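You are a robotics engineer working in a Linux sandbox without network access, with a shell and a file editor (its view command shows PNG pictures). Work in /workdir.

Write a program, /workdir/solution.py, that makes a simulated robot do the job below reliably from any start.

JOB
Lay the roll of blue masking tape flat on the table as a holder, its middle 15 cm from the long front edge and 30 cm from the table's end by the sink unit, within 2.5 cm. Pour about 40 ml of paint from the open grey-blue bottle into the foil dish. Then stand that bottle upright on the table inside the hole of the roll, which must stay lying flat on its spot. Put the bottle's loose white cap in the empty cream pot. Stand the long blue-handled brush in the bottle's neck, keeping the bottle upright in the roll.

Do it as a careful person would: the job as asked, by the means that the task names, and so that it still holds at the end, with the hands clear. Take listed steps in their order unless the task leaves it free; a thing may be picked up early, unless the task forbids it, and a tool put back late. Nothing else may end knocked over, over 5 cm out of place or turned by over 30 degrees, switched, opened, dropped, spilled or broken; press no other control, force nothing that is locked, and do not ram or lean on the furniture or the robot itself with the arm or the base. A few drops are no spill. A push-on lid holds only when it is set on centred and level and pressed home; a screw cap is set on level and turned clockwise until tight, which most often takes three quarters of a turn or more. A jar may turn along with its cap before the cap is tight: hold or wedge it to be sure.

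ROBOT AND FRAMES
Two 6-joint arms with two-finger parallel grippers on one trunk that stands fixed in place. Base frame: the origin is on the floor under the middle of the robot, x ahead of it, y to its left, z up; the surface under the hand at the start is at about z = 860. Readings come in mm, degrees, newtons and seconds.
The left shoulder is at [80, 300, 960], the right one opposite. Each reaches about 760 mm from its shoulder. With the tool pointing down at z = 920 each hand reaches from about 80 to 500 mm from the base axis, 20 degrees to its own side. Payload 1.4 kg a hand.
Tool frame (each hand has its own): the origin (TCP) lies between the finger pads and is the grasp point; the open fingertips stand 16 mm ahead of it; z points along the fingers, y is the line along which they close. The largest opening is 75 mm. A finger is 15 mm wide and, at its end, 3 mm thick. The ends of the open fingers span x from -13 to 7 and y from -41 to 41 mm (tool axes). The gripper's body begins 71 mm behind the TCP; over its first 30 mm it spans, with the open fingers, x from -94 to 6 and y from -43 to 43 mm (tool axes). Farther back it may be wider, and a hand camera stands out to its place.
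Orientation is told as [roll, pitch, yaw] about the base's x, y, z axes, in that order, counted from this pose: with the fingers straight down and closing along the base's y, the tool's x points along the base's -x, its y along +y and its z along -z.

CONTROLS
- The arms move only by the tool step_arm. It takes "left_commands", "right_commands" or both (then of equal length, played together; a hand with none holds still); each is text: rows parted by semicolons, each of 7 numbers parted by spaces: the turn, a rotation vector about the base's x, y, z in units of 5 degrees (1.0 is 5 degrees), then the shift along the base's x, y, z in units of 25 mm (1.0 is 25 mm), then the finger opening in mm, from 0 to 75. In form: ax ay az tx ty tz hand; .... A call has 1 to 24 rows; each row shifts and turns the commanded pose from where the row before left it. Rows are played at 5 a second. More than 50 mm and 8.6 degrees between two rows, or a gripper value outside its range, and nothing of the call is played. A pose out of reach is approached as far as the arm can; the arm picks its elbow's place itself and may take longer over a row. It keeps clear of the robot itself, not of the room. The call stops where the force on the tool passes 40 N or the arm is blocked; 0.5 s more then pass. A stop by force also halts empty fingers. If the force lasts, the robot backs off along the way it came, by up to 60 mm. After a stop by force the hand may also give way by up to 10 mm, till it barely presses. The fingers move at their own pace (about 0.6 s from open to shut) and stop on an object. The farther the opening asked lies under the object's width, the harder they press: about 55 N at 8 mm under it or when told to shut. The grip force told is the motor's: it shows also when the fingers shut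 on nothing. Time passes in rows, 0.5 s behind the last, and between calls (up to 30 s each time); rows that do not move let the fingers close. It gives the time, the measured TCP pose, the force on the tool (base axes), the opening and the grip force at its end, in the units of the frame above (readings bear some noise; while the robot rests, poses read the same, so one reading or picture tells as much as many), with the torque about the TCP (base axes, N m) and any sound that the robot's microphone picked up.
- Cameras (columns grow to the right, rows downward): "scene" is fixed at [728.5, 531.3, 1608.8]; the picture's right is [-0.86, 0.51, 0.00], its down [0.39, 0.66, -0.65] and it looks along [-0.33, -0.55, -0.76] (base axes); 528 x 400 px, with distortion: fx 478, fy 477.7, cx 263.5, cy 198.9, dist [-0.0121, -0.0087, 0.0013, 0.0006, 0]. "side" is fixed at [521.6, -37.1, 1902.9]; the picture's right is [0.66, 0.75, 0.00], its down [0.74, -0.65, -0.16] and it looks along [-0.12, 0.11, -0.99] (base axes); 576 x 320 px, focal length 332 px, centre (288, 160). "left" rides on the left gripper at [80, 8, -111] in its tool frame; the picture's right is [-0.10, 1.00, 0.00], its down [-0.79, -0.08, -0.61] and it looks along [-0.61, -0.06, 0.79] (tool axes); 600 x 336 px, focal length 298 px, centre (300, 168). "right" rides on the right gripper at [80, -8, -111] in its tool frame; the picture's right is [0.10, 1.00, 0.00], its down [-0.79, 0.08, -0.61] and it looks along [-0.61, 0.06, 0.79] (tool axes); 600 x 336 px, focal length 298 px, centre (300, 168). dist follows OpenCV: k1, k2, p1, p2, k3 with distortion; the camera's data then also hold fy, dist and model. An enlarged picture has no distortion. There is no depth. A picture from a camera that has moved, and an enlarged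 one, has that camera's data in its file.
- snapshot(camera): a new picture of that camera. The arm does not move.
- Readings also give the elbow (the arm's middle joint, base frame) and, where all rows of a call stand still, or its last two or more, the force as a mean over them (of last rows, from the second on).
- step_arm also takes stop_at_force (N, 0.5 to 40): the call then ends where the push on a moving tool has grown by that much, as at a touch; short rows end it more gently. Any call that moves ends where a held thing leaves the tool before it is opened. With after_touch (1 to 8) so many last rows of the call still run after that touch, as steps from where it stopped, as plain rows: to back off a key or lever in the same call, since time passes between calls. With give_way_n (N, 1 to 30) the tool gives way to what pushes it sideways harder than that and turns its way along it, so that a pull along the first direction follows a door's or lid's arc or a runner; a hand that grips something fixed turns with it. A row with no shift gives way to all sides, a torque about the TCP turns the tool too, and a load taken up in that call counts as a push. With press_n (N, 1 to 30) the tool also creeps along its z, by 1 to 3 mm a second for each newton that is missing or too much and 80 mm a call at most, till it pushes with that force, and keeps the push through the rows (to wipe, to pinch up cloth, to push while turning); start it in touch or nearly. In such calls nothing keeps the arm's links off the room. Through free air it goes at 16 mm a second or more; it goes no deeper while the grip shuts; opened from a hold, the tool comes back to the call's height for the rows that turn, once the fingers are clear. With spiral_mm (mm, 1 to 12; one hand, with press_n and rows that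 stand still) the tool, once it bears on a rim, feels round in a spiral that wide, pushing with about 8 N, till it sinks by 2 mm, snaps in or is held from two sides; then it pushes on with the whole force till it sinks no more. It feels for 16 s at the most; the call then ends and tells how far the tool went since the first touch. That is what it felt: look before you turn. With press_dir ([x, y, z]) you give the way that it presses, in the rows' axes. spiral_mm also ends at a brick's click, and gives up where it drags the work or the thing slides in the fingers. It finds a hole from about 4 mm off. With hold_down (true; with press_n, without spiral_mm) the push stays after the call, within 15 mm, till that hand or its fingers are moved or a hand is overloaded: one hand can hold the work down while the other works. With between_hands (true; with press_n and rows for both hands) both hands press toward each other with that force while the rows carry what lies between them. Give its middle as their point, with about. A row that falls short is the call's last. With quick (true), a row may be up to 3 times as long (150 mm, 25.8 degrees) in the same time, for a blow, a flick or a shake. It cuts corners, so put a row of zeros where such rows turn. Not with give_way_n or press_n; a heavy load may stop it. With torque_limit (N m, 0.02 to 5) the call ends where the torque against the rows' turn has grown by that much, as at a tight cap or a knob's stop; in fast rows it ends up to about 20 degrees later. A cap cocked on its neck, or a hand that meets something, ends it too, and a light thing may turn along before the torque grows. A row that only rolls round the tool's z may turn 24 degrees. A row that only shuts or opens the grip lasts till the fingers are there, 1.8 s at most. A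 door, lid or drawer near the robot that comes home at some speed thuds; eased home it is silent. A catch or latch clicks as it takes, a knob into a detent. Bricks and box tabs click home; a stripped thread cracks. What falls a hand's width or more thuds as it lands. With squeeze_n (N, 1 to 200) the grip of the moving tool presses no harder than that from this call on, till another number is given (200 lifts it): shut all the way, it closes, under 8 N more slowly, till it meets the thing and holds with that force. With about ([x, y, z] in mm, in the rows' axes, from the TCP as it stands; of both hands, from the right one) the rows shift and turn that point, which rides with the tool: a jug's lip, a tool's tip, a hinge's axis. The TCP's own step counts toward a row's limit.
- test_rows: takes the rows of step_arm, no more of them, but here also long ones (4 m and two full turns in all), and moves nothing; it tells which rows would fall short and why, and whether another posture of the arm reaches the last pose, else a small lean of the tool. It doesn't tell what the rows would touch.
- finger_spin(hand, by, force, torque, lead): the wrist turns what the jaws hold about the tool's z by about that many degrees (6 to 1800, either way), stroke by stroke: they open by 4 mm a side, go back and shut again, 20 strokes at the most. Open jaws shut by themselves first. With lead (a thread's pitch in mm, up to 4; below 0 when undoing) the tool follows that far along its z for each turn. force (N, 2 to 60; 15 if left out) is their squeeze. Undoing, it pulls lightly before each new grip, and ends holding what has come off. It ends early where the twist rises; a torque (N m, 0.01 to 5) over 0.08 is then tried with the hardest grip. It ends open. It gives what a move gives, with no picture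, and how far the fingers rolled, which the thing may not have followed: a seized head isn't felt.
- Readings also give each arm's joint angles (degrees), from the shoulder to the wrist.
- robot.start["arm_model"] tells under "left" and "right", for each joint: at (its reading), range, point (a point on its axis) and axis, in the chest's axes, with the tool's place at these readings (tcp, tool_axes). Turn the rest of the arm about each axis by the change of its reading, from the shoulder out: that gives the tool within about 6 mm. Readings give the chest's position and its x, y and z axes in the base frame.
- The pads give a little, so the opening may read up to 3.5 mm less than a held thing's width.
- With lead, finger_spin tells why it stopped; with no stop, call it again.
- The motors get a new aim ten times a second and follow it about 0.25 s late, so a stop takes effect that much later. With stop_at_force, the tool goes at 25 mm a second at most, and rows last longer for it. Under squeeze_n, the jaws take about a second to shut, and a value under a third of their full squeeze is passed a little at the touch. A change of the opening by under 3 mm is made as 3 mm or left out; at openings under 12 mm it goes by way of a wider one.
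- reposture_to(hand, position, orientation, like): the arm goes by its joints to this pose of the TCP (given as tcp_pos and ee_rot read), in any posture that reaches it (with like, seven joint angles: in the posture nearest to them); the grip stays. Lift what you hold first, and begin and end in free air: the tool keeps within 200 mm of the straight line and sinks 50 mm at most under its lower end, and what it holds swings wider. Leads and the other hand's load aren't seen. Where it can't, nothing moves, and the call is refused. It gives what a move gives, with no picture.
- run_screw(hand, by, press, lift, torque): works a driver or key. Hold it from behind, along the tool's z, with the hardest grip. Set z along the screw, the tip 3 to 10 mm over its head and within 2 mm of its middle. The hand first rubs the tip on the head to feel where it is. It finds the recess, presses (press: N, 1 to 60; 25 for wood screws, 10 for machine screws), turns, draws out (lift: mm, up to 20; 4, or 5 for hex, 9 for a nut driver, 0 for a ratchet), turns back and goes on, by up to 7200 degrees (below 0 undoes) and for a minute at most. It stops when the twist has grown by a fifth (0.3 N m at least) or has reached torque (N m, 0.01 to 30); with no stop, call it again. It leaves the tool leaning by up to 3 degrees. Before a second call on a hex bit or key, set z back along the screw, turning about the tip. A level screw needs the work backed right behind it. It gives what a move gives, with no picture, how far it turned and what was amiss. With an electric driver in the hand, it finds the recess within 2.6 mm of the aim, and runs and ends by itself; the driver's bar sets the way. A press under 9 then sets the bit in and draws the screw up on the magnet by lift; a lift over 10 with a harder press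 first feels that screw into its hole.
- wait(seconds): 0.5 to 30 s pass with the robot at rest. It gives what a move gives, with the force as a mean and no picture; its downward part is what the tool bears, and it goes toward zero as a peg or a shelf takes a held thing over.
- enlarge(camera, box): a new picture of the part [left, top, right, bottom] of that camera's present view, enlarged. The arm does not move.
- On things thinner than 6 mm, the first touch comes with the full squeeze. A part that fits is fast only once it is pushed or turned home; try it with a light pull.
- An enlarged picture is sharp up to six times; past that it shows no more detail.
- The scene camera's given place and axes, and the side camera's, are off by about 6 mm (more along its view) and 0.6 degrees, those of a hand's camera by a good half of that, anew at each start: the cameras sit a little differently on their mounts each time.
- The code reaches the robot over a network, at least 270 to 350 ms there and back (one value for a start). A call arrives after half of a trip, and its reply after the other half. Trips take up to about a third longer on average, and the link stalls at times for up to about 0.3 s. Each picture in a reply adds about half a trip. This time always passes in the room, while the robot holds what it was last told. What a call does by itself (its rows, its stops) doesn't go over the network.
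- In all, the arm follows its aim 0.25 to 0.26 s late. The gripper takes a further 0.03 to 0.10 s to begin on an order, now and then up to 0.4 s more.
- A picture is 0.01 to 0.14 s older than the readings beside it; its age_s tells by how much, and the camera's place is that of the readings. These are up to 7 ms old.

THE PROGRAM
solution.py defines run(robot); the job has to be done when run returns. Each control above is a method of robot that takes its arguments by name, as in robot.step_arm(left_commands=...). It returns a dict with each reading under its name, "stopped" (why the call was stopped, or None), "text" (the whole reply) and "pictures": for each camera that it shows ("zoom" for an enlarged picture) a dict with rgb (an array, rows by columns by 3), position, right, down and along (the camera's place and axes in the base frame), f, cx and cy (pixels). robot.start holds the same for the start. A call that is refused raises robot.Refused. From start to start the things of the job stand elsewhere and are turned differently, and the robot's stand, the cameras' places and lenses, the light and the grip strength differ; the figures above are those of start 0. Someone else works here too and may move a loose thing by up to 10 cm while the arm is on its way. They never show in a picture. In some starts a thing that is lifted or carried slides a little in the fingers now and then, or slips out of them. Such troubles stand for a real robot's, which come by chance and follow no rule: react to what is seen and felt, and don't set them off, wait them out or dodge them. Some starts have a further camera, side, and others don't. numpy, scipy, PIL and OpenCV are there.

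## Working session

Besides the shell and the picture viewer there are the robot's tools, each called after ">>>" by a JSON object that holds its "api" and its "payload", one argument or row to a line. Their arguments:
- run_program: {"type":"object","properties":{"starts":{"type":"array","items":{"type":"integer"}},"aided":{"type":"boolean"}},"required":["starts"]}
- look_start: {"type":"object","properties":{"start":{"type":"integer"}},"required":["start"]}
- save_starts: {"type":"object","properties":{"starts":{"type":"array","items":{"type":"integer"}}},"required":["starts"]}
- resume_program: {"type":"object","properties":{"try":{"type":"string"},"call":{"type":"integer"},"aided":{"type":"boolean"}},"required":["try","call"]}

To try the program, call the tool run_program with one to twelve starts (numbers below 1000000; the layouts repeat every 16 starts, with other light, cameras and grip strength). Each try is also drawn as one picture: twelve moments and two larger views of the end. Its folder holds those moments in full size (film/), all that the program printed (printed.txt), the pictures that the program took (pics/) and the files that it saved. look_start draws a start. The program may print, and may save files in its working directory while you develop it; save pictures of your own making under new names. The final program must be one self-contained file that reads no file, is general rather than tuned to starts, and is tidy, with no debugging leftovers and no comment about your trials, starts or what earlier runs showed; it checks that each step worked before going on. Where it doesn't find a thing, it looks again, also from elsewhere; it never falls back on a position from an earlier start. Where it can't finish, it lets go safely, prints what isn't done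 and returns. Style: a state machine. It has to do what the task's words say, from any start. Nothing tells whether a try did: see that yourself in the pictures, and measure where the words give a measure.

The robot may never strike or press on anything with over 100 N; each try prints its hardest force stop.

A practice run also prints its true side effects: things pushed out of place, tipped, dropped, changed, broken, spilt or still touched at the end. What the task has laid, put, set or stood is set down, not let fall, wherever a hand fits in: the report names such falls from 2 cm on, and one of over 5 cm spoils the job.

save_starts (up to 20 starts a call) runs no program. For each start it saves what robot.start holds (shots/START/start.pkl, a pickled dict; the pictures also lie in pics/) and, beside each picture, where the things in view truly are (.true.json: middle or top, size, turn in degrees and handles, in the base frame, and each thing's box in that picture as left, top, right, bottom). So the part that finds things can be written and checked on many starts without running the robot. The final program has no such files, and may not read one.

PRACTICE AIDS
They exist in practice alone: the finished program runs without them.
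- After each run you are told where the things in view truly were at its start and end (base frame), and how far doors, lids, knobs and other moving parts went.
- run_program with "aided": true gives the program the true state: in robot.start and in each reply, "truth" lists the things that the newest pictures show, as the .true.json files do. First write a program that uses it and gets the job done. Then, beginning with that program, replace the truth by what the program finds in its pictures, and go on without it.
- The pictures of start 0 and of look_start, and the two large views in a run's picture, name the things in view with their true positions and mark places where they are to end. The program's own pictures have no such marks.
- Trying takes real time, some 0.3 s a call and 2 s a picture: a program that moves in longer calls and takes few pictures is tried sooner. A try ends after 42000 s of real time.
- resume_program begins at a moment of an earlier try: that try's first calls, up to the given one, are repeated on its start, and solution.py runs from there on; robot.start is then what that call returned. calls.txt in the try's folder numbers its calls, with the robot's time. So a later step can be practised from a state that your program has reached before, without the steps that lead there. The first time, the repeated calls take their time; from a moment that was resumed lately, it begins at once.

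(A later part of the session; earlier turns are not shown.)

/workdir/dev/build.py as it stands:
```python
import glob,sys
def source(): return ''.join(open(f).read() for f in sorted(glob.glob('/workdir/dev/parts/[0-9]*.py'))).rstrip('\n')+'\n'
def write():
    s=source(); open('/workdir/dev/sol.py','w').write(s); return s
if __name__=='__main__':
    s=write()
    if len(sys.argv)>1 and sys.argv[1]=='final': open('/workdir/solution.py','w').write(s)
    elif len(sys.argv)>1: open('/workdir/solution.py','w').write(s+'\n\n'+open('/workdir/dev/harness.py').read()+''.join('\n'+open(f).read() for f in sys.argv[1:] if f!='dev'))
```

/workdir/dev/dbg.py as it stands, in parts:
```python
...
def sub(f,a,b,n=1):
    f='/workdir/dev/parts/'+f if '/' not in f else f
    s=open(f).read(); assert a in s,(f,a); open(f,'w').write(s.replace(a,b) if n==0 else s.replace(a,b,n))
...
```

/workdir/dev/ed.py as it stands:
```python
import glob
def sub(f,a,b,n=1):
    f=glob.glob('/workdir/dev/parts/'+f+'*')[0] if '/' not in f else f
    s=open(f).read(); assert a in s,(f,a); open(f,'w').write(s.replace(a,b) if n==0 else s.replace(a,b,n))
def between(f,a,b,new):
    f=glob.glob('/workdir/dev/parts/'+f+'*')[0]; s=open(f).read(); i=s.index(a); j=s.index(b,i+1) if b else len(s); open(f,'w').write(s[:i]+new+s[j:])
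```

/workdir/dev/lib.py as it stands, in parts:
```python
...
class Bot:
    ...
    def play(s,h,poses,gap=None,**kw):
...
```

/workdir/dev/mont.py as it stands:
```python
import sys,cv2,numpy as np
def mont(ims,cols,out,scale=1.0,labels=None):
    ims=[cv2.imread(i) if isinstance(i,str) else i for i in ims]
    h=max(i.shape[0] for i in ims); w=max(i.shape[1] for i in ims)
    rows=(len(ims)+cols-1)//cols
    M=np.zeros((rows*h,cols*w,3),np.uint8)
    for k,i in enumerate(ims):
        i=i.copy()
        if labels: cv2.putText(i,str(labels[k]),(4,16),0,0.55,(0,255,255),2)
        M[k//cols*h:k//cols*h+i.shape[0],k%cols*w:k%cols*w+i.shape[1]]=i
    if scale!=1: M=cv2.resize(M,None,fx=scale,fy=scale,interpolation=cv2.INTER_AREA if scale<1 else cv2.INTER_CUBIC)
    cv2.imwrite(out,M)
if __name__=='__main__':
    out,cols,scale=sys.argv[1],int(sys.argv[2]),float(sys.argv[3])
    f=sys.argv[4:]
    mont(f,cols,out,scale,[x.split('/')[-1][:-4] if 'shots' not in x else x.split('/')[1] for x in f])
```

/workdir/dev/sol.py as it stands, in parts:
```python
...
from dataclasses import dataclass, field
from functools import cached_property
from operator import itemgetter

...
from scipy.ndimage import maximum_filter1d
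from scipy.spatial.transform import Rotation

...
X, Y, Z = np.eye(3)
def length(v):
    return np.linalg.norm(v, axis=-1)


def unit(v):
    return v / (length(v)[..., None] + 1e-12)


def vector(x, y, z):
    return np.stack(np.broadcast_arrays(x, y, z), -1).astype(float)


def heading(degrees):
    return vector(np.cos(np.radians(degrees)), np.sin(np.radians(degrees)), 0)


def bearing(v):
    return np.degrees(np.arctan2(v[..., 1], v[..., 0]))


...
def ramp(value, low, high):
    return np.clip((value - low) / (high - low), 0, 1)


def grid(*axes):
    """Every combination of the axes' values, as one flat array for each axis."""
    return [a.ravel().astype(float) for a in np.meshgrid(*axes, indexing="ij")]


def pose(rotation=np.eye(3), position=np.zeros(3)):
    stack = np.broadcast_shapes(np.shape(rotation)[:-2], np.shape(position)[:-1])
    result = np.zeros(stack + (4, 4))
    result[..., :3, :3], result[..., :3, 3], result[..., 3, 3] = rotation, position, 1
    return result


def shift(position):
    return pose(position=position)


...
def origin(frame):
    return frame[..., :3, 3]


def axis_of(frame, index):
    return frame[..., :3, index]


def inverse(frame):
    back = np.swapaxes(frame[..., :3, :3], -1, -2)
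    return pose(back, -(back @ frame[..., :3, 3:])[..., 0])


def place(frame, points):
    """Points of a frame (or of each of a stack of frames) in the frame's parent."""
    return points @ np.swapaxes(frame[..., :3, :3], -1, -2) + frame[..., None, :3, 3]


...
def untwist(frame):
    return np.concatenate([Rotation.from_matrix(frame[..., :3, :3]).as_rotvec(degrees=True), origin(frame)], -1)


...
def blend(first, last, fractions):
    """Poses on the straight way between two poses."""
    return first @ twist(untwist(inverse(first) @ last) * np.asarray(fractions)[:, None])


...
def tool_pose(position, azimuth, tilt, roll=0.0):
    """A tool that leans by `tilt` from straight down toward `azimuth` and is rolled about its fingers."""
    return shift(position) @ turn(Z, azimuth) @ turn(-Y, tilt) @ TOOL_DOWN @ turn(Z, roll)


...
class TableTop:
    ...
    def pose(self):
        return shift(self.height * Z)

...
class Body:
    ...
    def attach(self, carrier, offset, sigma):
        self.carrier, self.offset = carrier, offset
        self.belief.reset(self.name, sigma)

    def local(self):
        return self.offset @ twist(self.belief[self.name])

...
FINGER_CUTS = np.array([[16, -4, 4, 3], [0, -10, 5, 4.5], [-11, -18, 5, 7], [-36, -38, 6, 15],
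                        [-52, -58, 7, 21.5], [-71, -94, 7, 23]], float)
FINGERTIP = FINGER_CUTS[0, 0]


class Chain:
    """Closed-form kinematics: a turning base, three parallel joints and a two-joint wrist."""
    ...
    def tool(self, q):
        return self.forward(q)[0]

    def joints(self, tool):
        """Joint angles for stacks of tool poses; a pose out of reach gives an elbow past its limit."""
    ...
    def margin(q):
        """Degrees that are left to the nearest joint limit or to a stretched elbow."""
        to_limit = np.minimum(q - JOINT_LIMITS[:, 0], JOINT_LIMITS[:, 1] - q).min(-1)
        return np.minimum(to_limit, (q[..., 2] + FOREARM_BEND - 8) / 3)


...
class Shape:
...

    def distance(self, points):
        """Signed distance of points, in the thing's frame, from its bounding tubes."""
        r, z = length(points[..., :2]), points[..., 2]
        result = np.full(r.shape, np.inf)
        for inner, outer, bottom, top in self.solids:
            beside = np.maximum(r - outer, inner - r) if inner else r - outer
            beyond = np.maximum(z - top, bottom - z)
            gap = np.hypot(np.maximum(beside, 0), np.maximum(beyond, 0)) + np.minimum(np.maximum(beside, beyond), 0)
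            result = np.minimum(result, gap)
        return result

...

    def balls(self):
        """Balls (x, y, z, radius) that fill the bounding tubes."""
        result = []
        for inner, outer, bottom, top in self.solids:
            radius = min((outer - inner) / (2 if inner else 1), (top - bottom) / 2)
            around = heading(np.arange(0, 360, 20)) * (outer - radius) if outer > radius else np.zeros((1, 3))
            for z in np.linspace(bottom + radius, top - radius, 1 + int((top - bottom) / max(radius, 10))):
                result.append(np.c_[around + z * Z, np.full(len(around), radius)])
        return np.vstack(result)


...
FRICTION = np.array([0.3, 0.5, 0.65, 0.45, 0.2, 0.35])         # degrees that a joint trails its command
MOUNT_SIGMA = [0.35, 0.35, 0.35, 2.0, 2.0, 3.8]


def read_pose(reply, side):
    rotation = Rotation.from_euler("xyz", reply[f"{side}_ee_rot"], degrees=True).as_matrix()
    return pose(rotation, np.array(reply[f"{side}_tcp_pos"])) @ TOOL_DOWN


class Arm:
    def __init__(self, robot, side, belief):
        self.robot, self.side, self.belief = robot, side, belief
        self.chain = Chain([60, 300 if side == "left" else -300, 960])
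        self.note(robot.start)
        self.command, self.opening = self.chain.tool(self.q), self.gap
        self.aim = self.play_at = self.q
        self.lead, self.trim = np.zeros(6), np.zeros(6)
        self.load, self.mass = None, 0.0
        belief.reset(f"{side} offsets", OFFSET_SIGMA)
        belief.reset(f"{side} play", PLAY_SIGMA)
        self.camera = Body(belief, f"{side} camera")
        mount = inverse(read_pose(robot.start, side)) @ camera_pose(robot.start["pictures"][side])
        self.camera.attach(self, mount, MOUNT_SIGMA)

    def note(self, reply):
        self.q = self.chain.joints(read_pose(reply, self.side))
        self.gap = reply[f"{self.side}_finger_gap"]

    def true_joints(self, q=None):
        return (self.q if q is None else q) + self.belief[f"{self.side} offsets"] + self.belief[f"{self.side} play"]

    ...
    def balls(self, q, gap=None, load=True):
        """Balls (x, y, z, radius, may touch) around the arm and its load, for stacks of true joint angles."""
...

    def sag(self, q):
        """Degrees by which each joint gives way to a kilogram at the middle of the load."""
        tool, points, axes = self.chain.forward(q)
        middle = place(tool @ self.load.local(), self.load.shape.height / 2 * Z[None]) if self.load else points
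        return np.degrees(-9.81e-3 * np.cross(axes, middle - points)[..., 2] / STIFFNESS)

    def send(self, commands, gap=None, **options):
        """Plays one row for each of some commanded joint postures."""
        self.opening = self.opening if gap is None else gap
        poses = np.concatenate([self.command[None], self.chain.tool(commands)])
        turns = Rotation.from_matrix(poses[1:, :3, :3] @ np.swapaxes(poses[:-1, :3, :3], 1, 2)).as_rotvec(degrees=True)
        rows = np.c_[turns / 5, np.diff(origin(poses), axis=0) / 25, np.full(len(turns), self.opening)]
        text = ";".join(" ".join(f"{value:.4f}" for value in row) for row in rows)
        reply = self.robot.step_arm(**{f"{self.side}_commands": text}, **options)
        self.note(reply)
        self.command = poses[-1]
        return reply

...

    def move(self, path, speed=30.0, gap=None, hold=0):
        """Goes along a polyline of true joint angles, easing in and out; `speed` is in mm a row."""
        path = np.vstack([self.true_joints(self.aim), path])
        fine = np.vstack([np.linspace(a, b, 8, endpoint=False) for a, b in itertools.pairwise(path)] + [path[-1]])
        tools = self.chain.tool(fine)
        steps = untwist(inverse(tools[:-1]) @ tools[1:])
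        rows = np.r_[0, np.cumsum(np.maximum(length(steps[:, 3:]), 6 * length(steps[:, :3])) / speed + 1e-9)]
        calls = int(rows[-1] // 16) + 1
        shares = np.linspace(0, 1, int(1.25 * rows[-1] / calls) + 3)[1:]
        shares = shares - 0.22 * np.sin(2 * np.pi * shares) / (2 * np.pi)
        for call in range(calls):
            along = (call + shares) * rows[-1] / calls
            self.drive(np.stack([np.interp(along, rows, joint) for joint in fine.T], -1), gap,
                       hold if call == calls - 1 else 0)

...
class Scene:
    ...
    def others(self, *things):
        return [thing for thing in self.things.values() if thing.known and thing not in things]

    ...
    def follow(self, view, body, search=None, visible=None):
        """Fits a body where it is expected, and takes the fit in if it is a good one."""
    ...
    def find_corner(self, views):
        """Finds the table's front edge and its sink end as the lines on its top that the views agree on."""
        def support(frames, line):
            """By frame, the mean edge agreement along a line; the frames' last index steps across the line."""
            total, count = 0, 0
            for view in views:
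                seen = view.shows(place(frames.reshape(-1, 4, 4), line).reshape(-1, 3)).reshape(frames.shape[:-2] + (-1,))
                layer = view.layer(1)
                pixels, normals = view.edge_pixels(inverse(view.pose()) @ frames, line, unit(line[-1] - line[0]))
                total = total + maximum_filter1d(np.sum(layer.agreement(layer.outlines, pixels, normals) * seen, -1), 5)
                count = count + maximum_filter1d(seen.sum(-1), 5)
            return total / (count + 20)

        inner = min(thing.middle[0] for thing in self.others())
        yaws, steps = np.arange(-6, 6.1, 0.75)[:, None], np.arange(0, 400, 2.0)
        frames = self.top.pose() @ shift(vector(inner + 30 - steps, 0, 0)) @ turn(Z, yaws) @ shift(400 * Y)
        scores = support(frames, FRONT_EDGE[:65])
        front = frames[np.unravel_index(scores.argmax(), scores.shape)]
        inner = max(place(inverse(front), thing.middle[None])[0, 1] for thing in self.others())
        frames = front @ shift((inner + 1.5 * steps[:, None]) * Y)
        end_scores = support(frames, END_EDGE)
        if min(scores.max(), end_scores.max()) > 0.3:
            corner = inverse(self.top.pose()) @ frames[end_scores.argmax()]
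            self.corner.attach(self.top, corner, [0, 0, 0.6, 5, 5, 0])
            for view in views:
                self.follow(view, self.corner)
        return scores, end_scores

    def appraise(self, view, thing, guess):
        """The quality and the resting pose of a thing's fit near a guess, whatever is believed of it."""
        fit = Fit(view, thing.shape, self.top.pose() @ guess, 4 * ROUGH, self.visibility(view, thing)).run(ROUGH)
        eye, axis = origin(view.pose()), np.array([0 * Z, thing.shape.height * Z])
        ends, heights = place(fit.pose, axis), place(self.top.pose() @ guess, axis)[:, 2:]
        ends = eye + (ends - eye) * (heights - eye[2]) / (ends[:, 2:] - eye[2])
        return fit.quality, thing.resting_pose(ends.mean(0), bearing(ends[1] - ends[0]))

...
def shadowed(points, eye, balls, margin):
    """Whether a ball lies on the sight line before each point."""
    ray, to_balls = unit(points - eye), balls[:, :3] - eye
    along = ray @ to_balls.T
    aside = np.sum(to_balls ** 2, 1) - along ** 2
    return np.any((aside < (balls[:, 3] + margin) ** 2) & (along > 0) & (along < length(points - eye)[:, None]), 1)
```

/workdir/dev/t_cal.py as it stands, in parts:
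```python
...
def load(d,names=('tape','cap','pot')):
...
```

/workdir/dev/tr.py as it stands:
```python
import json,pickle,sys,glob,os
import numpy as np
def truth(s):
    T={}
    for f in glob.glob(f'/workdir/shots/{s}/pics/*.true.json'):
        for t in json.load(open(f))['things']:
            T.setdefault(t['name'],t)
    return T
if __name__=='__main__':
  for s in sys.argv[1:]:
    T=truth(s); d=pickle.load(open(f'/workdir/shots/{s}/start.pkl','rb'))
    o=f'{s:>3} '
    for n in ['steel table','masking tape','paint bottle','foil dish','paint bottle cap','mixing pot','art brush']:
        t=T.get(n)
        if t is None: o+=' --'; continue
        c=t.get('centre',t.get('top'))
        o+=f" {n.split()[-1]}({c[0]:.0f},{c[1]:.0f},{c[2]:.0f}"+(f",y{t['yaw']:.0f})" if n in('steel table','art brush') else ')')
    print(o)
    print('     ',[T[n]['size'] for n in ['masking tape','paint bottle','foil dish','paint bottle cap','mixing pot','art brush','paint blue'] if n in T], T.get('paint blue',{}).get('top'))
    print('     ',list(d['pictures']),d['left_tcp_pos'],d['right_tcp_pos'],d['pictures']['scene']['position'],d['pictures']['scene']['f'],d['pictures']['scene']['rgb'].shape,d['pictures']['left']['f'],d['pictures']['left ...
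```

```bash
cd /workdir; cat runs/010_start5/out.txt
```

```text
first [ 0.4 -0.  -1.6] [-0.02  0.19  0.12] [ 0.01  0.22 -0.06  0.03 -0.03 -0.12] [-1.3, 0.7, -2.0] 9.0
first [ 0.4  0.3 -2.2] [-0.02  0.32  0.05] [ 0.07  0.29 -0.1   0.11  0.08 -0.05] [3.4, -1.1, 2.2] 12.3
first [ 0.3  0.2 -2.1] [ 0.16  0.31 -0.02] [ 0.01  0.3  -0.13  0.17 -0.05  0.08] [3.1, -0.9, 0.2] 15.5
first [ 0.2 -0.2 -1.2] [0.04 0.27 0.12] [-0.04  0.3  -0.33  0.3  -0.09 -0.12] [1.4, 0.0, 2.3] 18.8
first [-0.  -0.3 -2.4] [0.04 0.4  0.05] [-0.03  0.31 -0.12  0.21 -0.03 -0.09] [2.7, -0.7, 1.5] 22.0
first [ 0.3 -0.3 -1.7] [-0.08  0.11  0.22] [-0.04  0.11  0.17 -0.18 -0.1  -0.25] [-1.3, 0.1, -1.6] 25.3
first [-0.5 -0.1 -2.4] [0.16 0.43 0.12] [-0.07  0.23 -0.03  0.26 -0.18 -0.09] [4.4, -0.5, 2.3] 28.5
first [-0.2  0.4 -1.9] [-0.02  0.32  0.15] [ 0.05  0.16  0.03  0.12 -0.01 -0.14] [1.1, -0.4, 0.2] 31.7
first [-0.4 -0.  -1.4] [0.04 0.15 0.08] [-0.03 -0.02  0.27 -0.09 -0.08 -0.08] [-1.5, 0.2, -1.0] 35.0
first [-0.6 -0.4 -0.5] [-0.02  0.19  0.12] [-0.07  0.05 -0.07  0.21 -0.09 -0.18] [-1.2, 0.4, -1.7] 38.2
first [-0.3 -0.  -1.2] [-0.14  0.16  0.25] [-0.    0.01  0.18 -0.06 -0.05 -0.3 ] [0.2, 0.5, 0.7] 41.5
first [-1.2 -0.1 -2. ] [0.04 0.27 0.32] [-0.1  -0.11  0.47 -0.07 -0.28 -0.31] [2.5, -0.2, 0.9] 44.7
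   away [-0.68  0.19 -3.33] [0.22 0.37 0.24] [-0.1  -0.02  0.53 -0.12 -0.38 -0.04] [3.9, -2.2, 2.1] 50.6
back [-1.2  0.2 -2.5] [0.4  0.5  0.05] [-0.11  0.14  0.08  0.36 -0.32  0.08] [-1.2, 0.4, -0.8] 56.5
back [-1.  -0.3 -1.6] [-0.02  0.19  0.22] [-0.09 -0.13  0.45 -0.13 -0.17 -0.26] [-3.7, 0.8, -2.7] 59.7
   away [-1.27 -0.12 -0.79] [-0.01  0.21  0.54] [-0.35 -0.1   0.11  0.18 -0.76 -0.48] [-0.6, -0.2, -2.1] 65.6
back [-2.   0.2 -0.3] [0.04 0.15 0.18] [-0.07 -0.38  0.54  0.   -0.18 -0.17] [-3.8, 1.4, -2.1] 71.5
back [-1.7 -0.6  1. ] [0.04 0.02 0.25] [-0.19 -0.29  0.18  0.15 -0.33 -0.29] [-5.0, 1.3, -2.1] 74.8
   away [-1.03  0.15 -1.41] [0.01 0.29 0.28] [-0.11 -0.07  0.16  0.2  -0.36 -0.16] [0.8, 0.5, 0.4] 80.7
back [-1.3 -0.1 -2.4] [0.1  0.35 0.22] [-0.1  -0.07  0.46 -0.02 -0.24 -0.21] [1.8, 0.1, 1.6] 86.5
back [-1.3 -0.2 -1.4] [0.1  0.35 0.22] [-0.11 -0.    0.12  0.25 -0.25 -0.22] [3.4, -0.8, 1.4] 89.8
   away [-1.32 -0.24 -0.23] [-0.16  0.19  0.09] [-0.11 -0.23  0.19  0.16 -0.18 -0.23] [0.7, -0.7, 0.3] 96.5
back [-1.  -0.4 -1.4] [-0.08  0.24  0.45] [-0.13 -0.05  0.27  0.02 -0.31 -0.5 ] [1.7, -1.0, 0.8] 103.1
back [-1.7 -0.1 -2.1] [-0.02  0.44  0.38] [-0.1  -0.07  0.34  0.17 -0.26 -0.42] [-1.4, 0.8, -1.5] 106.4
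   away [-1.23  0.19 -3.9 ] [0.04 0.57 0.43] [-0.07 -0.11  0.8  -0.12 -0.29 -0.41] [-3.0, 1.0, -2.9] 112.3
back [-1.1  0.1 -3.2] [0.16 0.31 0.58] [-0.17 -0.09  0.69 -0.25 -0.59 -0.47] [3.0, -0.5, 0.4] 118.2
back [-1.6 -0.3 -2.4] [0.04 0.4  0.65] [-0.2  -0.06  0.42  0.06 -0.56 -0.64] [0.3, -0.1, -0.2] 121.4
   away [-2.15 -0.08 -1.11] [0.08 0.44 0.46] [-0.27 -0.25  0.16  0.51 -0.61 -0.39] [-0.2, 0.3, 0.3] 127.7
back [-1.1 -0.  -0.4] [0.04 0.27 0.52] [-0.13  0.04 -0.12  0.38 -0.44 -0.47] [2.6, -0.2, 2.9] 134.0
back [-2.3 -0.  -2.5] [-0.02  0.44  0.68] [-0.16 -0.23  0.67  0.01 -0.51 -0.68] [0.1, 0.3, -0.3] 137.2
   away [-2.16  0.18 -2.4 ] [-0.07  0.86  0.49] [-0.07  0.02  0.07  0.73 -0.3  -0.5 ] [-2.2, 0.4, -3.8] 144.7
back [-2.   0.1 -3.1] [0.28 0.47 0.68] [-0.24 -0.11  0.6   0.04 -0.77 -0.53] [1.0, -0.4, 0.1] 152.2
back [-1.9 -0.2 -3.5] [0.16 0.43 0.72] [-0.24 -0.15  0.78 -0.15 -0.72 -0.64] [2.1, -1.0, 0.4] 155.4
   away [-2.31  0.82 -0.35] [-0.34  0.17  0.74] [-0.17 -0.52  0.77 -0.15 -0.89 -0.41] [0.4, 0.3, 1.2] 162.1
back [-1.2 -0.5 -2.6] [0.16 0.31 0.68] [-0.27 -0.03  0.46 -0.08 -0.73 -0.61] [2.2, -0.4, 1.0] 168.5
back [-2.2 -0.7  0.8] [0.04 0.02 0.75] [-0.32 -0.38  0.35  0.08 -0.77 -0.73] [-0.4, 0.0, 0.6] 171.8
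waited [-2.1 -0.3 -4. ] [-0.03  0.57  0.72] [-0.19 -0.12  0.79 -0.09 -0.54 -0.75] [-0.4, 0.5, -1.5] 267.6
waited [-2.3 -0.2 -0.8] [0.04 0.15 0.78] [-0.25 -0.41  0.69 -0.11 -0.73 -0.73] [2.3, 0.3, 1.3] 270.8
waited [-2.6 -0.2 -1.9] [-0.03  0.32  0.95] [-0.26 -0.37  0.8  -0.09 -0.79 -0.92] [-1.2, 1.1, -0.1] 274.1
```

```bash
cd /workdir/dev
python - <<'EOF'
from ed import *
sub('55','''MOUNT_SIGMA = [0.35, 0.35, 0.35, 2.0, 2.0, 3.8]
''','''MOUNT_SIGMA = [0.35, 0.35, 0.35, 2.0, 2.0, 3.8]
SHAKE = np.outer([1.6, 1.6, -1.3, -1.3, 1, 1, -0.75, -0.75, 0.5, 0.5, -0.25, 0], FRICTION * [1, 1, -1, 1, 1, 1])


class Setback(Exception):
    """A step did not go as planned; it may be tried again."""
''')
sub('55','''        self.aim = self.play_at = self.q
        self.lead, self.trim = np.zeros(6), np.zeros(6)
''','''        self.aim = self.sent = self.play_at = self.q
        self.lead = np.zeros(6)
''')
between('55','    def send(self','    def move(self','''    def play(self, rows, gap=None, **options):
        """Plays rows of turns and shifts.  After a stop, the arm takes up from where it is."""
        self.opening = self.opening if gap is None else gap
        text = ";".join(" ".join(f"{value:.4f}" for value in (*row[:3] / 5, *row[3:] / 25, self.opening)) for row in rows)
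        reply = self.robot.step_arm(**{f"{self.side}_commands": text}, **options)
        self.note(reply)
        if reply["stopped"]:
            self.aim, self.lead = self.q, np.zeros(6)
            self.sent = self.q - self.mass * self.sag(self.true_joints())
            self.command = self.chain.tool(self.sent)
            raise Setback(reply["stopped"])

    def grip(self, gap, **options):
        self.play(np.zeros((4, 6)), gap, **options)

    def send(self, commands, gap=None):
        """Plays one row for each of some commanded joint postures."""
        poses = np.concatenate([self.command[None], self.chain.tool(commands)])
        turns = untwist(poses[1:] @ inverse(poses[:-1]))[:, :3]
        self.play(np.c_[turns, np.diff(origin(poses), axis=0)], gap)
        self.sent, self.command = commands[-1], poses[-1]

    def drive(self, path, gap=None, mass=None):
        """Follows true joint angles row by row, leading the soft joints by their friction and their sag."""
        aims = path - self.true_joints(np.zeros(6))
        masses = np.linspace(self.mass, self.mass if mass is None else mass, len(aims) + 1)[1:]
        leads = []
        for step in np.diff(np.vstack([self.aim, aims]), axis=0):
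            self.lead = np.clip(self.lead + 6 * step, -FRICTION, FRICTION)
            leads.append(self.lead)
        self.send(aims + leads - masses[:, None] * self.sag(path), gap)
        self.aim, self.mass = aims[-1], masses[-1]

    def bear(self, mass):
        """Takes up a weight, or hands it over to the table, without moving."""
        self.drive(np.tile(self.true_joints(self.aim), (3 + int(30 * abs(mass - self.mass)), 1)), mass=mass)

''')
between('55','    def move(self',None,'''    def move(self, path, speed=30.0, gap=None):
        """Goes along a polyline of true joint angles, easing in and out; `speed` is in mm a row."""
        path = np.vstack([self.true_joints(self.aim), path])
        fine = np.vstack([np.linspace(a, b, 8, endpoint=False) for a, b in itertools.pairwise(path)] + [path[-1]])
        tools = self.chain.tool(fine)
        steps = untwist(inverse(tools[:-1]) @ tools[1:])
        rows = np.r_[0, np.cumsum(np.maximum(length(steps[:, 3:]), 6 * length(steps[:, :3])) / speed + 1e-9)]
        calls = int(rows[-1] // 16) + 1
        shares = np.linspace(0, 1, int(1.25 * rows[-1] / calls) + 3)[1:]
        shares = np.r_[shares - 0.22 * np.sin(2 * np.pi * shares) / (2 * np.pi), 1]
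        for call in range(calls):
            along = (call + shares) * rows[-1] / calls
            self.drive(np.stack([np.interp(along, rows, joint) for joint in fine.T], -1), gap)

    def line(self, goal, speed=12.0, gap=None):
        """Takes the tool straight to a true pose."""
        path = self.chain.joints(blend(self.pose(self.aim), goal, np.linspace(0, 1, 9)[1:]))
        if self.chain.margin(path[-1]) < -1:
            raise Setback(f"the {self.side} arm does not reach")
        self.move(path, speed, gap)

    def miss(self):
        """How far the fingertips, and the far end of the load, are from where they should be."""
        points = place(self.load.local(), self.load.shape.height * Z[None]) if self.load else -40 * Z[None]
        points = np.vstack([points, FINGERTIP * Z])
        return length(place(self.chain.tool(self.aim), points) - place(self.chain.tool(self.q), points)).max()

    def correct(self, gain):
        """Lays a miss to the commanded pose, so that the next move makes up for it."""
        self.command = self.chain.tool(self.sent + gain * (self.q - self.aim))

    def settle(self, tolerance=2.0):
        """Shakes the friction out of the joints, and corrects the command until the readings are right."""
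        for _ in range(4):
            self.lead = np.zeros(6)
            self.send(self.aim + SHAKE - self.mass * self.sag(self.true_joints(self.aim)))
            if self.miss() < tolerance:
                break
            self.correct(0.8)

    def creep(self, goal):
        """Takes the tool straight to a pose, and makes up on the last bit for what it has missed till then."""
        start = self.pose(self.aim)
        self.line(blend(goal, start, [min(5 / (length(origin(goal) - origin(start)) + 0.1), 0.5)])[0], 8)
        self.correct(0.8 * (self.miss() < 8))
        self.line(goal, 2)


''')
sub('60','''    ray, to_balls = unit(points - eye), balls[:, :3] - eye
    along = ray @ to_balls.T
    aside = np.sum(to_balls ** 2, 1) - along ** 2
    return np.any((aside < (balls[:, 3] + margin) ** 2) & (along > 0) & (along < length(points - eye)[:, None]), 1)
''','''    rays, to_balls = points - eye[..., None, :], balls[:, :3] - eye[..., None, :]
    along = unit(rays) @ np.swapaxes(to_balls, -1, -2)
    aside = np.sum(to_balls ** 2, -1)[..., None, :] - along ** 2
    return np.any((aside < (balls[:, 3] + margin) ** 2) & (along > 0) & (along < length(rays)[..., None]), -1)
''')
sub('60','"""Whether a ball lies on the sight line before each point."""','"""Whether a ball lies on the sight line before each point, from an eye or from each of a stack of eyes."""')
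EOF
python - <<'EOF'
import sys; sys.path.insert(0,'/workdir/dev')
from dbg import *
c=Chain([60,-300,960])
for z,tilts in ((945,(55,60,65,70,75,80,90)),(1000,(60,70,80)),(1040,(90,100,110,120)),(1195,(80,90,100,110,120,130)),(876,(0,10,20,30,40,50)),(905,(0,10,20,30,40,50))):
  for t in tilts:
    o=[]
    for roll in (0,90):
      r=np.arange(150,800,5.); m=c.margin(c.joints(tool_pose(vector(60+r,-300,z),0,t,roll))); ok=r[m>2.5]; o.append((ok.min(),ok.max()) if len(ok) else None)
    print(z,t,o)
EOF
python tr.py $(seq 0 15) | grep table
```

```text
945 55 [(np.float64(150.0), np.float64(675.0)), (np.float64(150.0), np.float64(710.0))]
945 60 [(np.float64(165.0), np.float64(695.0)), (np.float64(150.0), np.float64(725.0))]
945 65 [(np.float64(190.0), np.float64(710.0)), (np.float64(150.0), np.float64(740.0))]
945 70 [(np.float64(205.0), np.float64(730.0)), (np.float64(150.0), np.float64(750.0))]
945 75 [(np.float64(275.0), np.float64(740.0)), (np.float64(150.0), np.float64(755.0))]
945 80 [(np.float64(315.0), np.float64(755.0)), (np.float64(150.0), np.float64(765.0))]
945 90 [(np.float64(355.0), np.float64(770.0)), (np.float64(150.0), np.float64(770.0))]
1000 60 [(np.float64(150.0), np.float64(675.0)), (np.float64(150.0), np.float64(710.0))]
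1000 70 [(np.float64(180.0), np.float64(715.0)), (np.float64(160.0), np.float64(740.0))]
1000 80 [(np.float64(220.0), np.float64(745.0)), (np.float64(165.0), np.float64(760.0))]
1040 90 [(np.float64(230.0), np.float64(755.0)), (np.float64(310.0), np.float64(760.0))]
1040 100 [(np.float64(315.0), np.float64(765.0)), (np.float64(420.0), np.float64(765.0))]
1040 110 [(np.float64(535.0), np.float64(770.0)), (np.float64(580.0), np.float64(755.0))]
1040 120 [(np.float64(645.0), np.float64(760.0)), (np.float64(650.0), np.float64(735.0))]
1195 80 [(np.float64(160.0), np.float64(645.0)), (np.float64(170.0), np.float64(685.0))]
1195 90 [(np.float64(170.0), np.float64(685.0)), (np.float64(170.0), np.float64(710.0))]
1195 100 [(np.float64(175.0), np.float64(715.0)), (np.float64(180.0), np.float64(725.0))]
1195 110 [(np.float64(185.0), np.float64(730.0)), (np.float64(190.0), np.float64(730.0))]
1195 120 [(np.float64(205.0), np.float64(735.0)), (np.float64(195.0), np.float64(720.0))]
1195 130 [(np.float64(205.0), np.float64(730.0)), (np.float64(575.0), np.float64(705.0))]
876 0 [(np.float64(150.0), np.float64(460.0)), (np.float64(150.0), np.float64(500.0))]
876 10 [(np.float64(150.0), np.float64(500.0)), (np.float64(150.0), np.float64(545.0))]
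876 20 [(np.float64(150.0), np.float64(545.0)), (np.float64(150.0), np.float64(590.0))]
876 30 [(np.float64(150.0), np.float64(590.0)), (np.float64(150.0), np.float64(630.0))]
876 40 [(np.float64(150.0), np.float64(635.0)), (np.float64(150.0), np.float64(670.0))]
876 50 [(np.float64(155.0), np.float64(675.0)), (np.float64(260.0), np.float64(705.0))]
905 0 [(np.float64(150.0), np.float64(445.0)), (np.float64(150.0), np.float64(485.0))]
905 10 [(np.float64(150.0), np.float64(490.0)), (np.float64(150.0), np.float64(535.0))]
905 20 [(np.float64(150.0), np.float64(535.0)), (np.float64(150.0), np.float64(580.0))]
905 30 [(np.float64(150.0), np.float64(580.0)), (np.float64(150.0), np.float64(625.0))]
905 40 [(np.float64(150.0), np.float64(625.0)), (np.float64(150.0), np.float64(665.0))]
905 50 [(np.float64(150.0), np.float64(665.0)), (np.float64(150.0), np.float64(700.0))]
  0  table(830,-250,860,y-180) tape(429,254,872) bottle(463,-26,933) dish(529,-161,872) cap(450,50,868) pot(601,-13,890) brush(497,-334,865,y30)
  1  table(930,-300,860,y-180) tape(613,251,872) bottle(510,-187,933) dish(624,-187,872) cap(550,0,868) pot(690,-57,890) brush(645,-351,865,y160)
  2  table(880,-350,860,y-180) tape(521,187,872) bottle(479,-113,933) dish(550,-253,872) cap(500,-50,868) pot(595,-106,890) brush(526,-474,865,y19)
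  3  table(880,-300,860,y-180) tape(496,246,872) bottle(483,-60,933) dish(537,-220,872) cap(500,0,868) pot(651,-57,890) brush(583,-337,865,y173)
  4  table(880,-350,860,y-180) tape(560,224,872) bottle(482,-129,933) dish(526,-253,872) cap(500,-50,868) pot(645,-119,890) brush(486,-450,865,y-53)
  5  table(880,-300,860,y-180) tape(566,180,872) bottle(519,-68,933) dish(487,-190,872) cap(500,0,868) pot(615,-56,890) brush(512,-399,865,y112)
  6  table(880,-350,860,y-180) tape(584,164,872) bottle(516,-145,933) dish(588,-272,872) cap(500,-50,868) pot(637,-80,890) brush(557,-448,865,y126)
  7  table(830,-250,860,y-180) tape(516,238,872) bottle(486,-36,933) dish(520,-150,872) cap(450,50,868) pot(581,-23,890) brush(499,-355,865,y14)
  8  table(930,-300,860,y-180) tape(599,186,872) bottle(573,-81,933) dish(643,-218,872) cap(550,0,868) pot(687,-90,890) brush(586,-359,865,y152)
  9  table(880,-350,860,y-180) tape(476,151,872) bottle(558,-88,933) dish(480,-303,872) cap(500,-50,868) pot(623,-192,890) brush(576,-434,865,y165)
 10  table(880,-300,860,y-180) tape(624,265,872) bottle(494,-63,933) dish(523,-222,872) cap(500,0,868) pot(648,-78,890) brush(510,-343,865,y168)
 11  table(880,-300,860,y-180) tape(622,227,872) bottle(501,-66,933) dish(570,-200,872) cap(500,0,868) pot(651,-89,890) brush(489,-396,865,y77)
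 12  table(830,-350,860,y-180) tape(454,247,872) bottle(493,-113,933) dish(540,-265,872) cap(450,-50,868) pot(596,-129,890) brush(401,-408,865,y106)
 13  table(880,-300,860,y-180) tape(489,287,872) bottle(527,-74,933) dish(537,-222,872) cap(500,0,868) pot(643,-82,890) brush(520,-403,865,y139)
 14  table(830,-300,860,y-180) tape(499,252,872) bottle(413,-76,933) dish(533,-214,872) cap(450,0,868) pot(585,-43,890) brush(485,-371,865,y-177)
 15  table(830,-300,860,y-180) tape(556,311,872) bottle(403,-99,933) dish(520,-200,872) cap(450,0,868) pot(562,-74,890) brush(506,-365,865,y140)
```

```bash
cd /workdir/dev; cat > parts/65_planner.py <<'EOF'
# ----------------------------------------------------------------------------------------------------
# Planning
# ----------------------------------------------------------------------------------------------------

ROOM = 20.0                            # clearance that counts as plenty
BACK_OF_TABLE = ((255, 12), (295, 100))     # from this far behind the front edge, other things stand this high
SIGHT = heading(113)[[0, 2, 1]]        # a line of sight, in the tool frame, that passes well over the fingers


@dataclass
class Options:
    """Ways to do a move: poses by way and by station along it, and how well each way is liked."""
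    ways: np.ndarray
    merit: np.ndarray
    touching: tuple = ()               # what the fingers and their load are meant to come near
    gap: float = None


@dataclass
class Plan:
    score: float
    index: int = None
    way: np.ndarray = None

    def __bool__(self):
        return self.way is not None


NO_PLAN = Plan(-np.inf)
best_of = partial(max, key=attrgetter("score"), default=NO_PLAN)


class Planner:
    def __init__(self, scene):
        self.scene = scene

    def other(self, arm):
        return next(other for other in self.scene.arms if other is not arm)

    def clearance(self, arm, q, gap=None, touching=(), load=True):
        """The least distance of an arm from anything, for stacks of true joint angles."""
        scene, balls = self.scene, arm.balls(q, gap, load)
        centres, radii, exempt = balls[..., :3], balls[..., 3], 1000 * balls[..., 4]
        heights = centres[..., 2] - scene.top.height
        gaps = [heights + exempt * (scene.top in touching) - radii]
        gaps += [thing.distance(centres) + exempt * (thing in touching) - radii for thing in scene.others(arm.load)]
        if scene.corner.known:
            depths = (centres - origin(scene.corner.pose())) @ axis_of(scene.corner.pose(), 0)
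            for start, height in BACK_OF_TABLE:
                gap = np.maximum(start - depths, heights - height) - radii
                gaps.append(np.maximum(gap, 5 + gap / 15))
        other = self.other(arm)
        if other not in touching:
            bulk = other.bulk()
            apart = (cdist(centres.reshape(-1, 3), bulk[:, :3]) - bulk[:, 3]).min(1)
            gaps.append(apart.reshape(radii.shape) - radii - 25)
        return np.min(gaps, 0).min(-1)

    def choose(self, arm, options, load=True):
        """The way of the tool with the best sum of merit, joint travel to spare and clearance."""
        q = arm.chain.joints(options.ways)
        margins = arm.chain.margin(q).min(-1)
        hopes = np.where(margins > 2.5, options.merit + 1.5 * np.minimum(margins, 10), -np.inf)
        order, best = np.argsort(-hopes)[:np.isfinite(hopes).sum()], NO_PLAN
        for batch in np.array_split(order, len(order) // 20 + 1)[:25]:
            if not len(batch) or best.score >= hopes[batch[0]] + ROOM:
                break
            rooms = self.clearance(arm, q[batch], options.gap, options.touching, load).min(-1)
            scores = np.where(rooms > 1, hopes[batch] + ROOM * (1 - np.square(1 - ramp(rooms, 0, ROOM))) * 2 - ROOM, -np.inf)
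            if scores.max() > best.score:
                best = Plan(scores.max(), batch[scores.argmax()], options.ways[batch[scores.argmax()]])
        return best

    def route(self, arm, goal, gap=None):
        """The shortest of some raised and drawn-in paths of joint angles that keeps clear on its way to a pose."""
        ends = np.array([arm.true_joints(arm.aim), arm.chain.joints(goal)])
        rise, back = grid([0, 40, 90, 150, 220], [0, 60, 130, 220])
        offsets = rise[:, None, None] * Z - back[:, None, None] * heading(ends[:, 0])
        vias = arm.chain.joints(shift(offsets) @ arm.chain.tool(ends))
        firsts, lasts = (vias[(arm.chain.margin(vias[:, k]) > 2) | (rise + back == 0), k] for k in (0, 1))
        paths = np.array([[ends[0], first, last, ends[1]] for first in firsts for last in lasts])
        paths = paths[np.argsort(length(np.diff(origin(arm.chain.tool(paths)), axis=1)).sum(1))]
        gap = max(arm.gap, arm.gap if gap is None else gap)
        at_ends = self.clearance(arm, ends, gap)
        best, best_shortfall = None, np.inf
        for path in paths[:200]:
            counts = 2 + (np.abs(np.diff(path, axis=0)) * [3, 2, 2, 1, 1, 0.5]).max(1).astype(int) // 6
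            q = np.vstack([np.linspace(a, b, count) for a, b, count in zip(path, path[1:], counts)])
            from_ends = length(origin(arm.chain.tool(q))[:, None] - origin(arm.chain.tool(ends)))
            wanted = np.minimum((at_ends - 2 + 0.15 * from_ends).min(1), 1.5 * ROOM)
            shortfall = (wanted - self.clearance(arm, q, gap)).max()
            if shortfall < best_shortfall - 1:
                best, best_shortfall = path, shortfall
            if best_shortfall < 1:
                break
        if best_shortfall > 15:
            raise Setback(f"no clear path for the {arm.side} arm")
        return best[1:]

    def vantage(self, arm, points, distance, rise, things=(), shunned=()):
        """A pose from which the camera sees some points of some things, from about a distance and an elevation.

        It looks another way than the `shunned` lines of sight, as far as it can.
        """
        target = points.mean(0)
        azimuth, tilt, roll, far = grid(np.arange(-75, 76, 15), np.arange(-20, 101, 10), np.arange(-90, 91, 30),
                                        distance * np.array([1, 1.2, 1.45, 1.75, 2.1]))
        turned = tool_pose(np.zeros(3), bearing(target - arm.chain.root) + azimuth, tilt, roll)
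        sights = turned[:, :3, :3] @ SIGHT
        eyes = target - far[:, None] * sights
        tools = shift(eyes) @ turned @ shift(-origin(arm.camera.offset))
        merit = -0.6 * np.abs(np.degrees(np.arcsin(-sights[:, 2])) - rise) - 30 * np.log(far / distance)
        merit -= 0.03 * (np.abs(azimuth) + np.abs(roll))
        for sight in shunned:
            merit += 0.6 * np.minimum(np.degrees(np.arccos(np.clip(sights @ sight, -1, 1))), 60)
        keep = arm.chain.margin(arm.chain.joints(tools)) > 3
        blockers = [self.other(arm).bulk(load=False)] + [thing.balls() for thing in self.scene.others(*things)]
        hidden = shadowed(points, eyes[keep], np.vstack(blockers), 4).mean(1)
        return self.choose(arm, Options(tools[keep, None], merit[keep] - 70 * hidden, gap=SHUT))


EOF
python - <<'EOF'
from ed import *
sub('10','''from functools import cached_property
from operator import itemgetter''','''from functools import cached_property, partial
from operator import attrgetter, itemgetter''')
sub('10','''from scipy.spatial.transform import Rotation''','''from scipy.spatial.distance import cdist
from scipy.spatial.transform import Rotation''')
sub('30','''FINGERTIP = FINGER_CUTS[0, 0]
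''','''FINGERTIP = FINGER_CUTS[0, 0]
SHUT, WIDE_OPEN = 0.0, 75.0
''')
sub('55','''    def sag(self, q):''','''    def bulk(self, load=True):
        """A few balls (x, y, z, radius) around the arm as it stands."""
        balls = self.balls(self.true_joints(), load=False)
        thin = balls[:, 3] < 1
        fingers = balls[thin, :4][::3] + [0, 0, 0, 7]
        return np.vstack([fingers, balls[~thin, :4]] + ([self.load.balls()] if load and self.load else []))

    def sag(self, q):''')
sub('40','''    def distance(self, points):
        return self.shape.distance(place(inverse''','''    def balls(self):
        balls = self.shape.balls()
        return np.c_[place(self.pose(), balls[:, :3]), balls[:, 3]]

    def distance(self, points):
        return self.shape.distance(place(inverse''')
between('60','        if min(scores.max(), end_scores.max()) > 0.3:','    def appraise','''        if min(scores.max(), end_scores.max()) > 0.22:
            corner = inverse(self.top.pose()) @ frames[end_scores.argmax()]
            self.corner.attach(self.top, corner, [0, 0, 0.6, 5, 5, 0])
            for view in views:
                self.follow(view, self.corner)

''')
EOF
grep -n "survey\|find_corner" t_survey.py; sed -n 1,30p t_survey.py; python - <<'EOF'
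import json
print(json.load(open('/workdir/start0/pics/000_left.json')))
EOF
```

```text
17:    t0=time.time(); sc.survey(views); o=f'{d[-3:]} {time.time()-t0:.0f}s h={sc.top.height-860:.1f} '
24:    s1,s2=sc.find_corner(views); c=np.array(T['steel table']['top'])+[-460,700,0]; o+=f' corner {(origin(sc.corner.pose())-c)[:2].round()} {bearing(axis_of(sc.corner.pose(),0)):.1f} {s1.max():.2f} {s2.max():.2f}' if sc.corner.known else f' no corner {s1.max()} {s2.max()}'
from dbg import *
FQ=[];rows=[];bad=[];low=[];F=[]
for d in sorted(glob.glob('/workdir/runs/007_*')):
    D=pickle.load(open(d+'/log.pkl','rb')); T=D['log'][-1]['truth']; b=Belief(); r=Fake(D['start'])
    arms={h:Arm(r,h,b) for h in('left','right')}; sc=Scene(b,list(arms.values())); views=[]
    for h,a in arms.items(): ff=sc.check_mount(View(D['start']['pictures'][h],a)); FQ.append(ff.quality)
    for l in D['log']:
        if l['cam'] in arms and not l['zoom']:
            a=arms[l['cam']]; a.note(l['state']); views.append(View(l['pic'],a))
    for a in arms.values(): a.q=a.chain.joints(tool_pose(a.chain.root+[100,0,200],0,15))
    C=[];oc=sc.candidates; of=sc.follow
    def cand(v,t,near=None):
        res=oc(v,t,near); C.extend((t,q,o,v) for q,o in res); return res
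    def fol(v,t,search=None):
        f=of(v,t,search); f.m=f.twist@np.linalg.solve(f.spread,f.twist); F.append((d[-3:],t.name,f)); return f
    sc.candidates=cand; sc.follow=fol
    t0=time.time(); sc.survey(views); o=f'{d[-3:]} {time.time()-t0:.0f}s h={sc.top.height-860:.1f} '
    for n,t in sc.things.items():
        c=np.array(T[NAMES[n]]['centre'])
        tq=[q for tt,q,off,v in C if tt is t and length(place(off,t.shape.height/2*Z[None])[0,:2]-c[:2])<40]
        fq=[q for tt,q,off,v in C if tt is t and length(place(off,t.shape.height/2*Z[None])[0,:2]-c[:2])>=40]
        o+=f"| {n} {np.round(t.middle[:2]-c[:2]).astype(int) if t.known else None} {max(tq+[0]):.2f}/{max(fq+[0]):.2f} "
    if sc.things['brush'].known: o+=f"yaw {wrap(bearing(axis_of(sc.things['brush'].pose(),2))-T['art brush']['yaw']):.0f}"
    s1,s2=sc.find_corner(views); c=np.array(T['steel table']['top'])+[-460,700,0]; o+=f' corner {(origin(sc.corner.pose())-c)[:2].round()} {bearing(axis_of(sc.corner.pose(),0)):.1f} {s1.max():.2f} {s2.max():.2f}' if sc.corner.known else f' no corner {s1.max()} {s2.max()}'
    print(o.replace('[ ','['))
print(np.sort(FQ))
for n in [*SHAPES,'corner']:
    q=np.array([(f.quality,f.colour,f.outline,f.good,f.m) for _,m,f in F if m==n and f.share>(.5 if n!='corner' else .2)]); print(n,'mahal',np.percentile(q[:,4],[50,90,100]),len(q),'good',q[:,3].mean().round(2),'q',np.percentile(q[:,0],[5,25,50,90]),'col',np.percentile(q[:,1],[5,50]),'out',np.percentile(q[:,2],[5,50]))
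ims=[]
for n in SHAPES:
{'position': [226.1, 309.0, 996.1], 'right': [0.0955, 0.9954, -0.0044], 'down': [0.7852, -0.0726, 0.6149], 'along': [0.6118, -0.0622, -0.7886], 'f': 298.0, 'cx': 300.0, 'cy': 168.0, 'age_s': 0.021}
```

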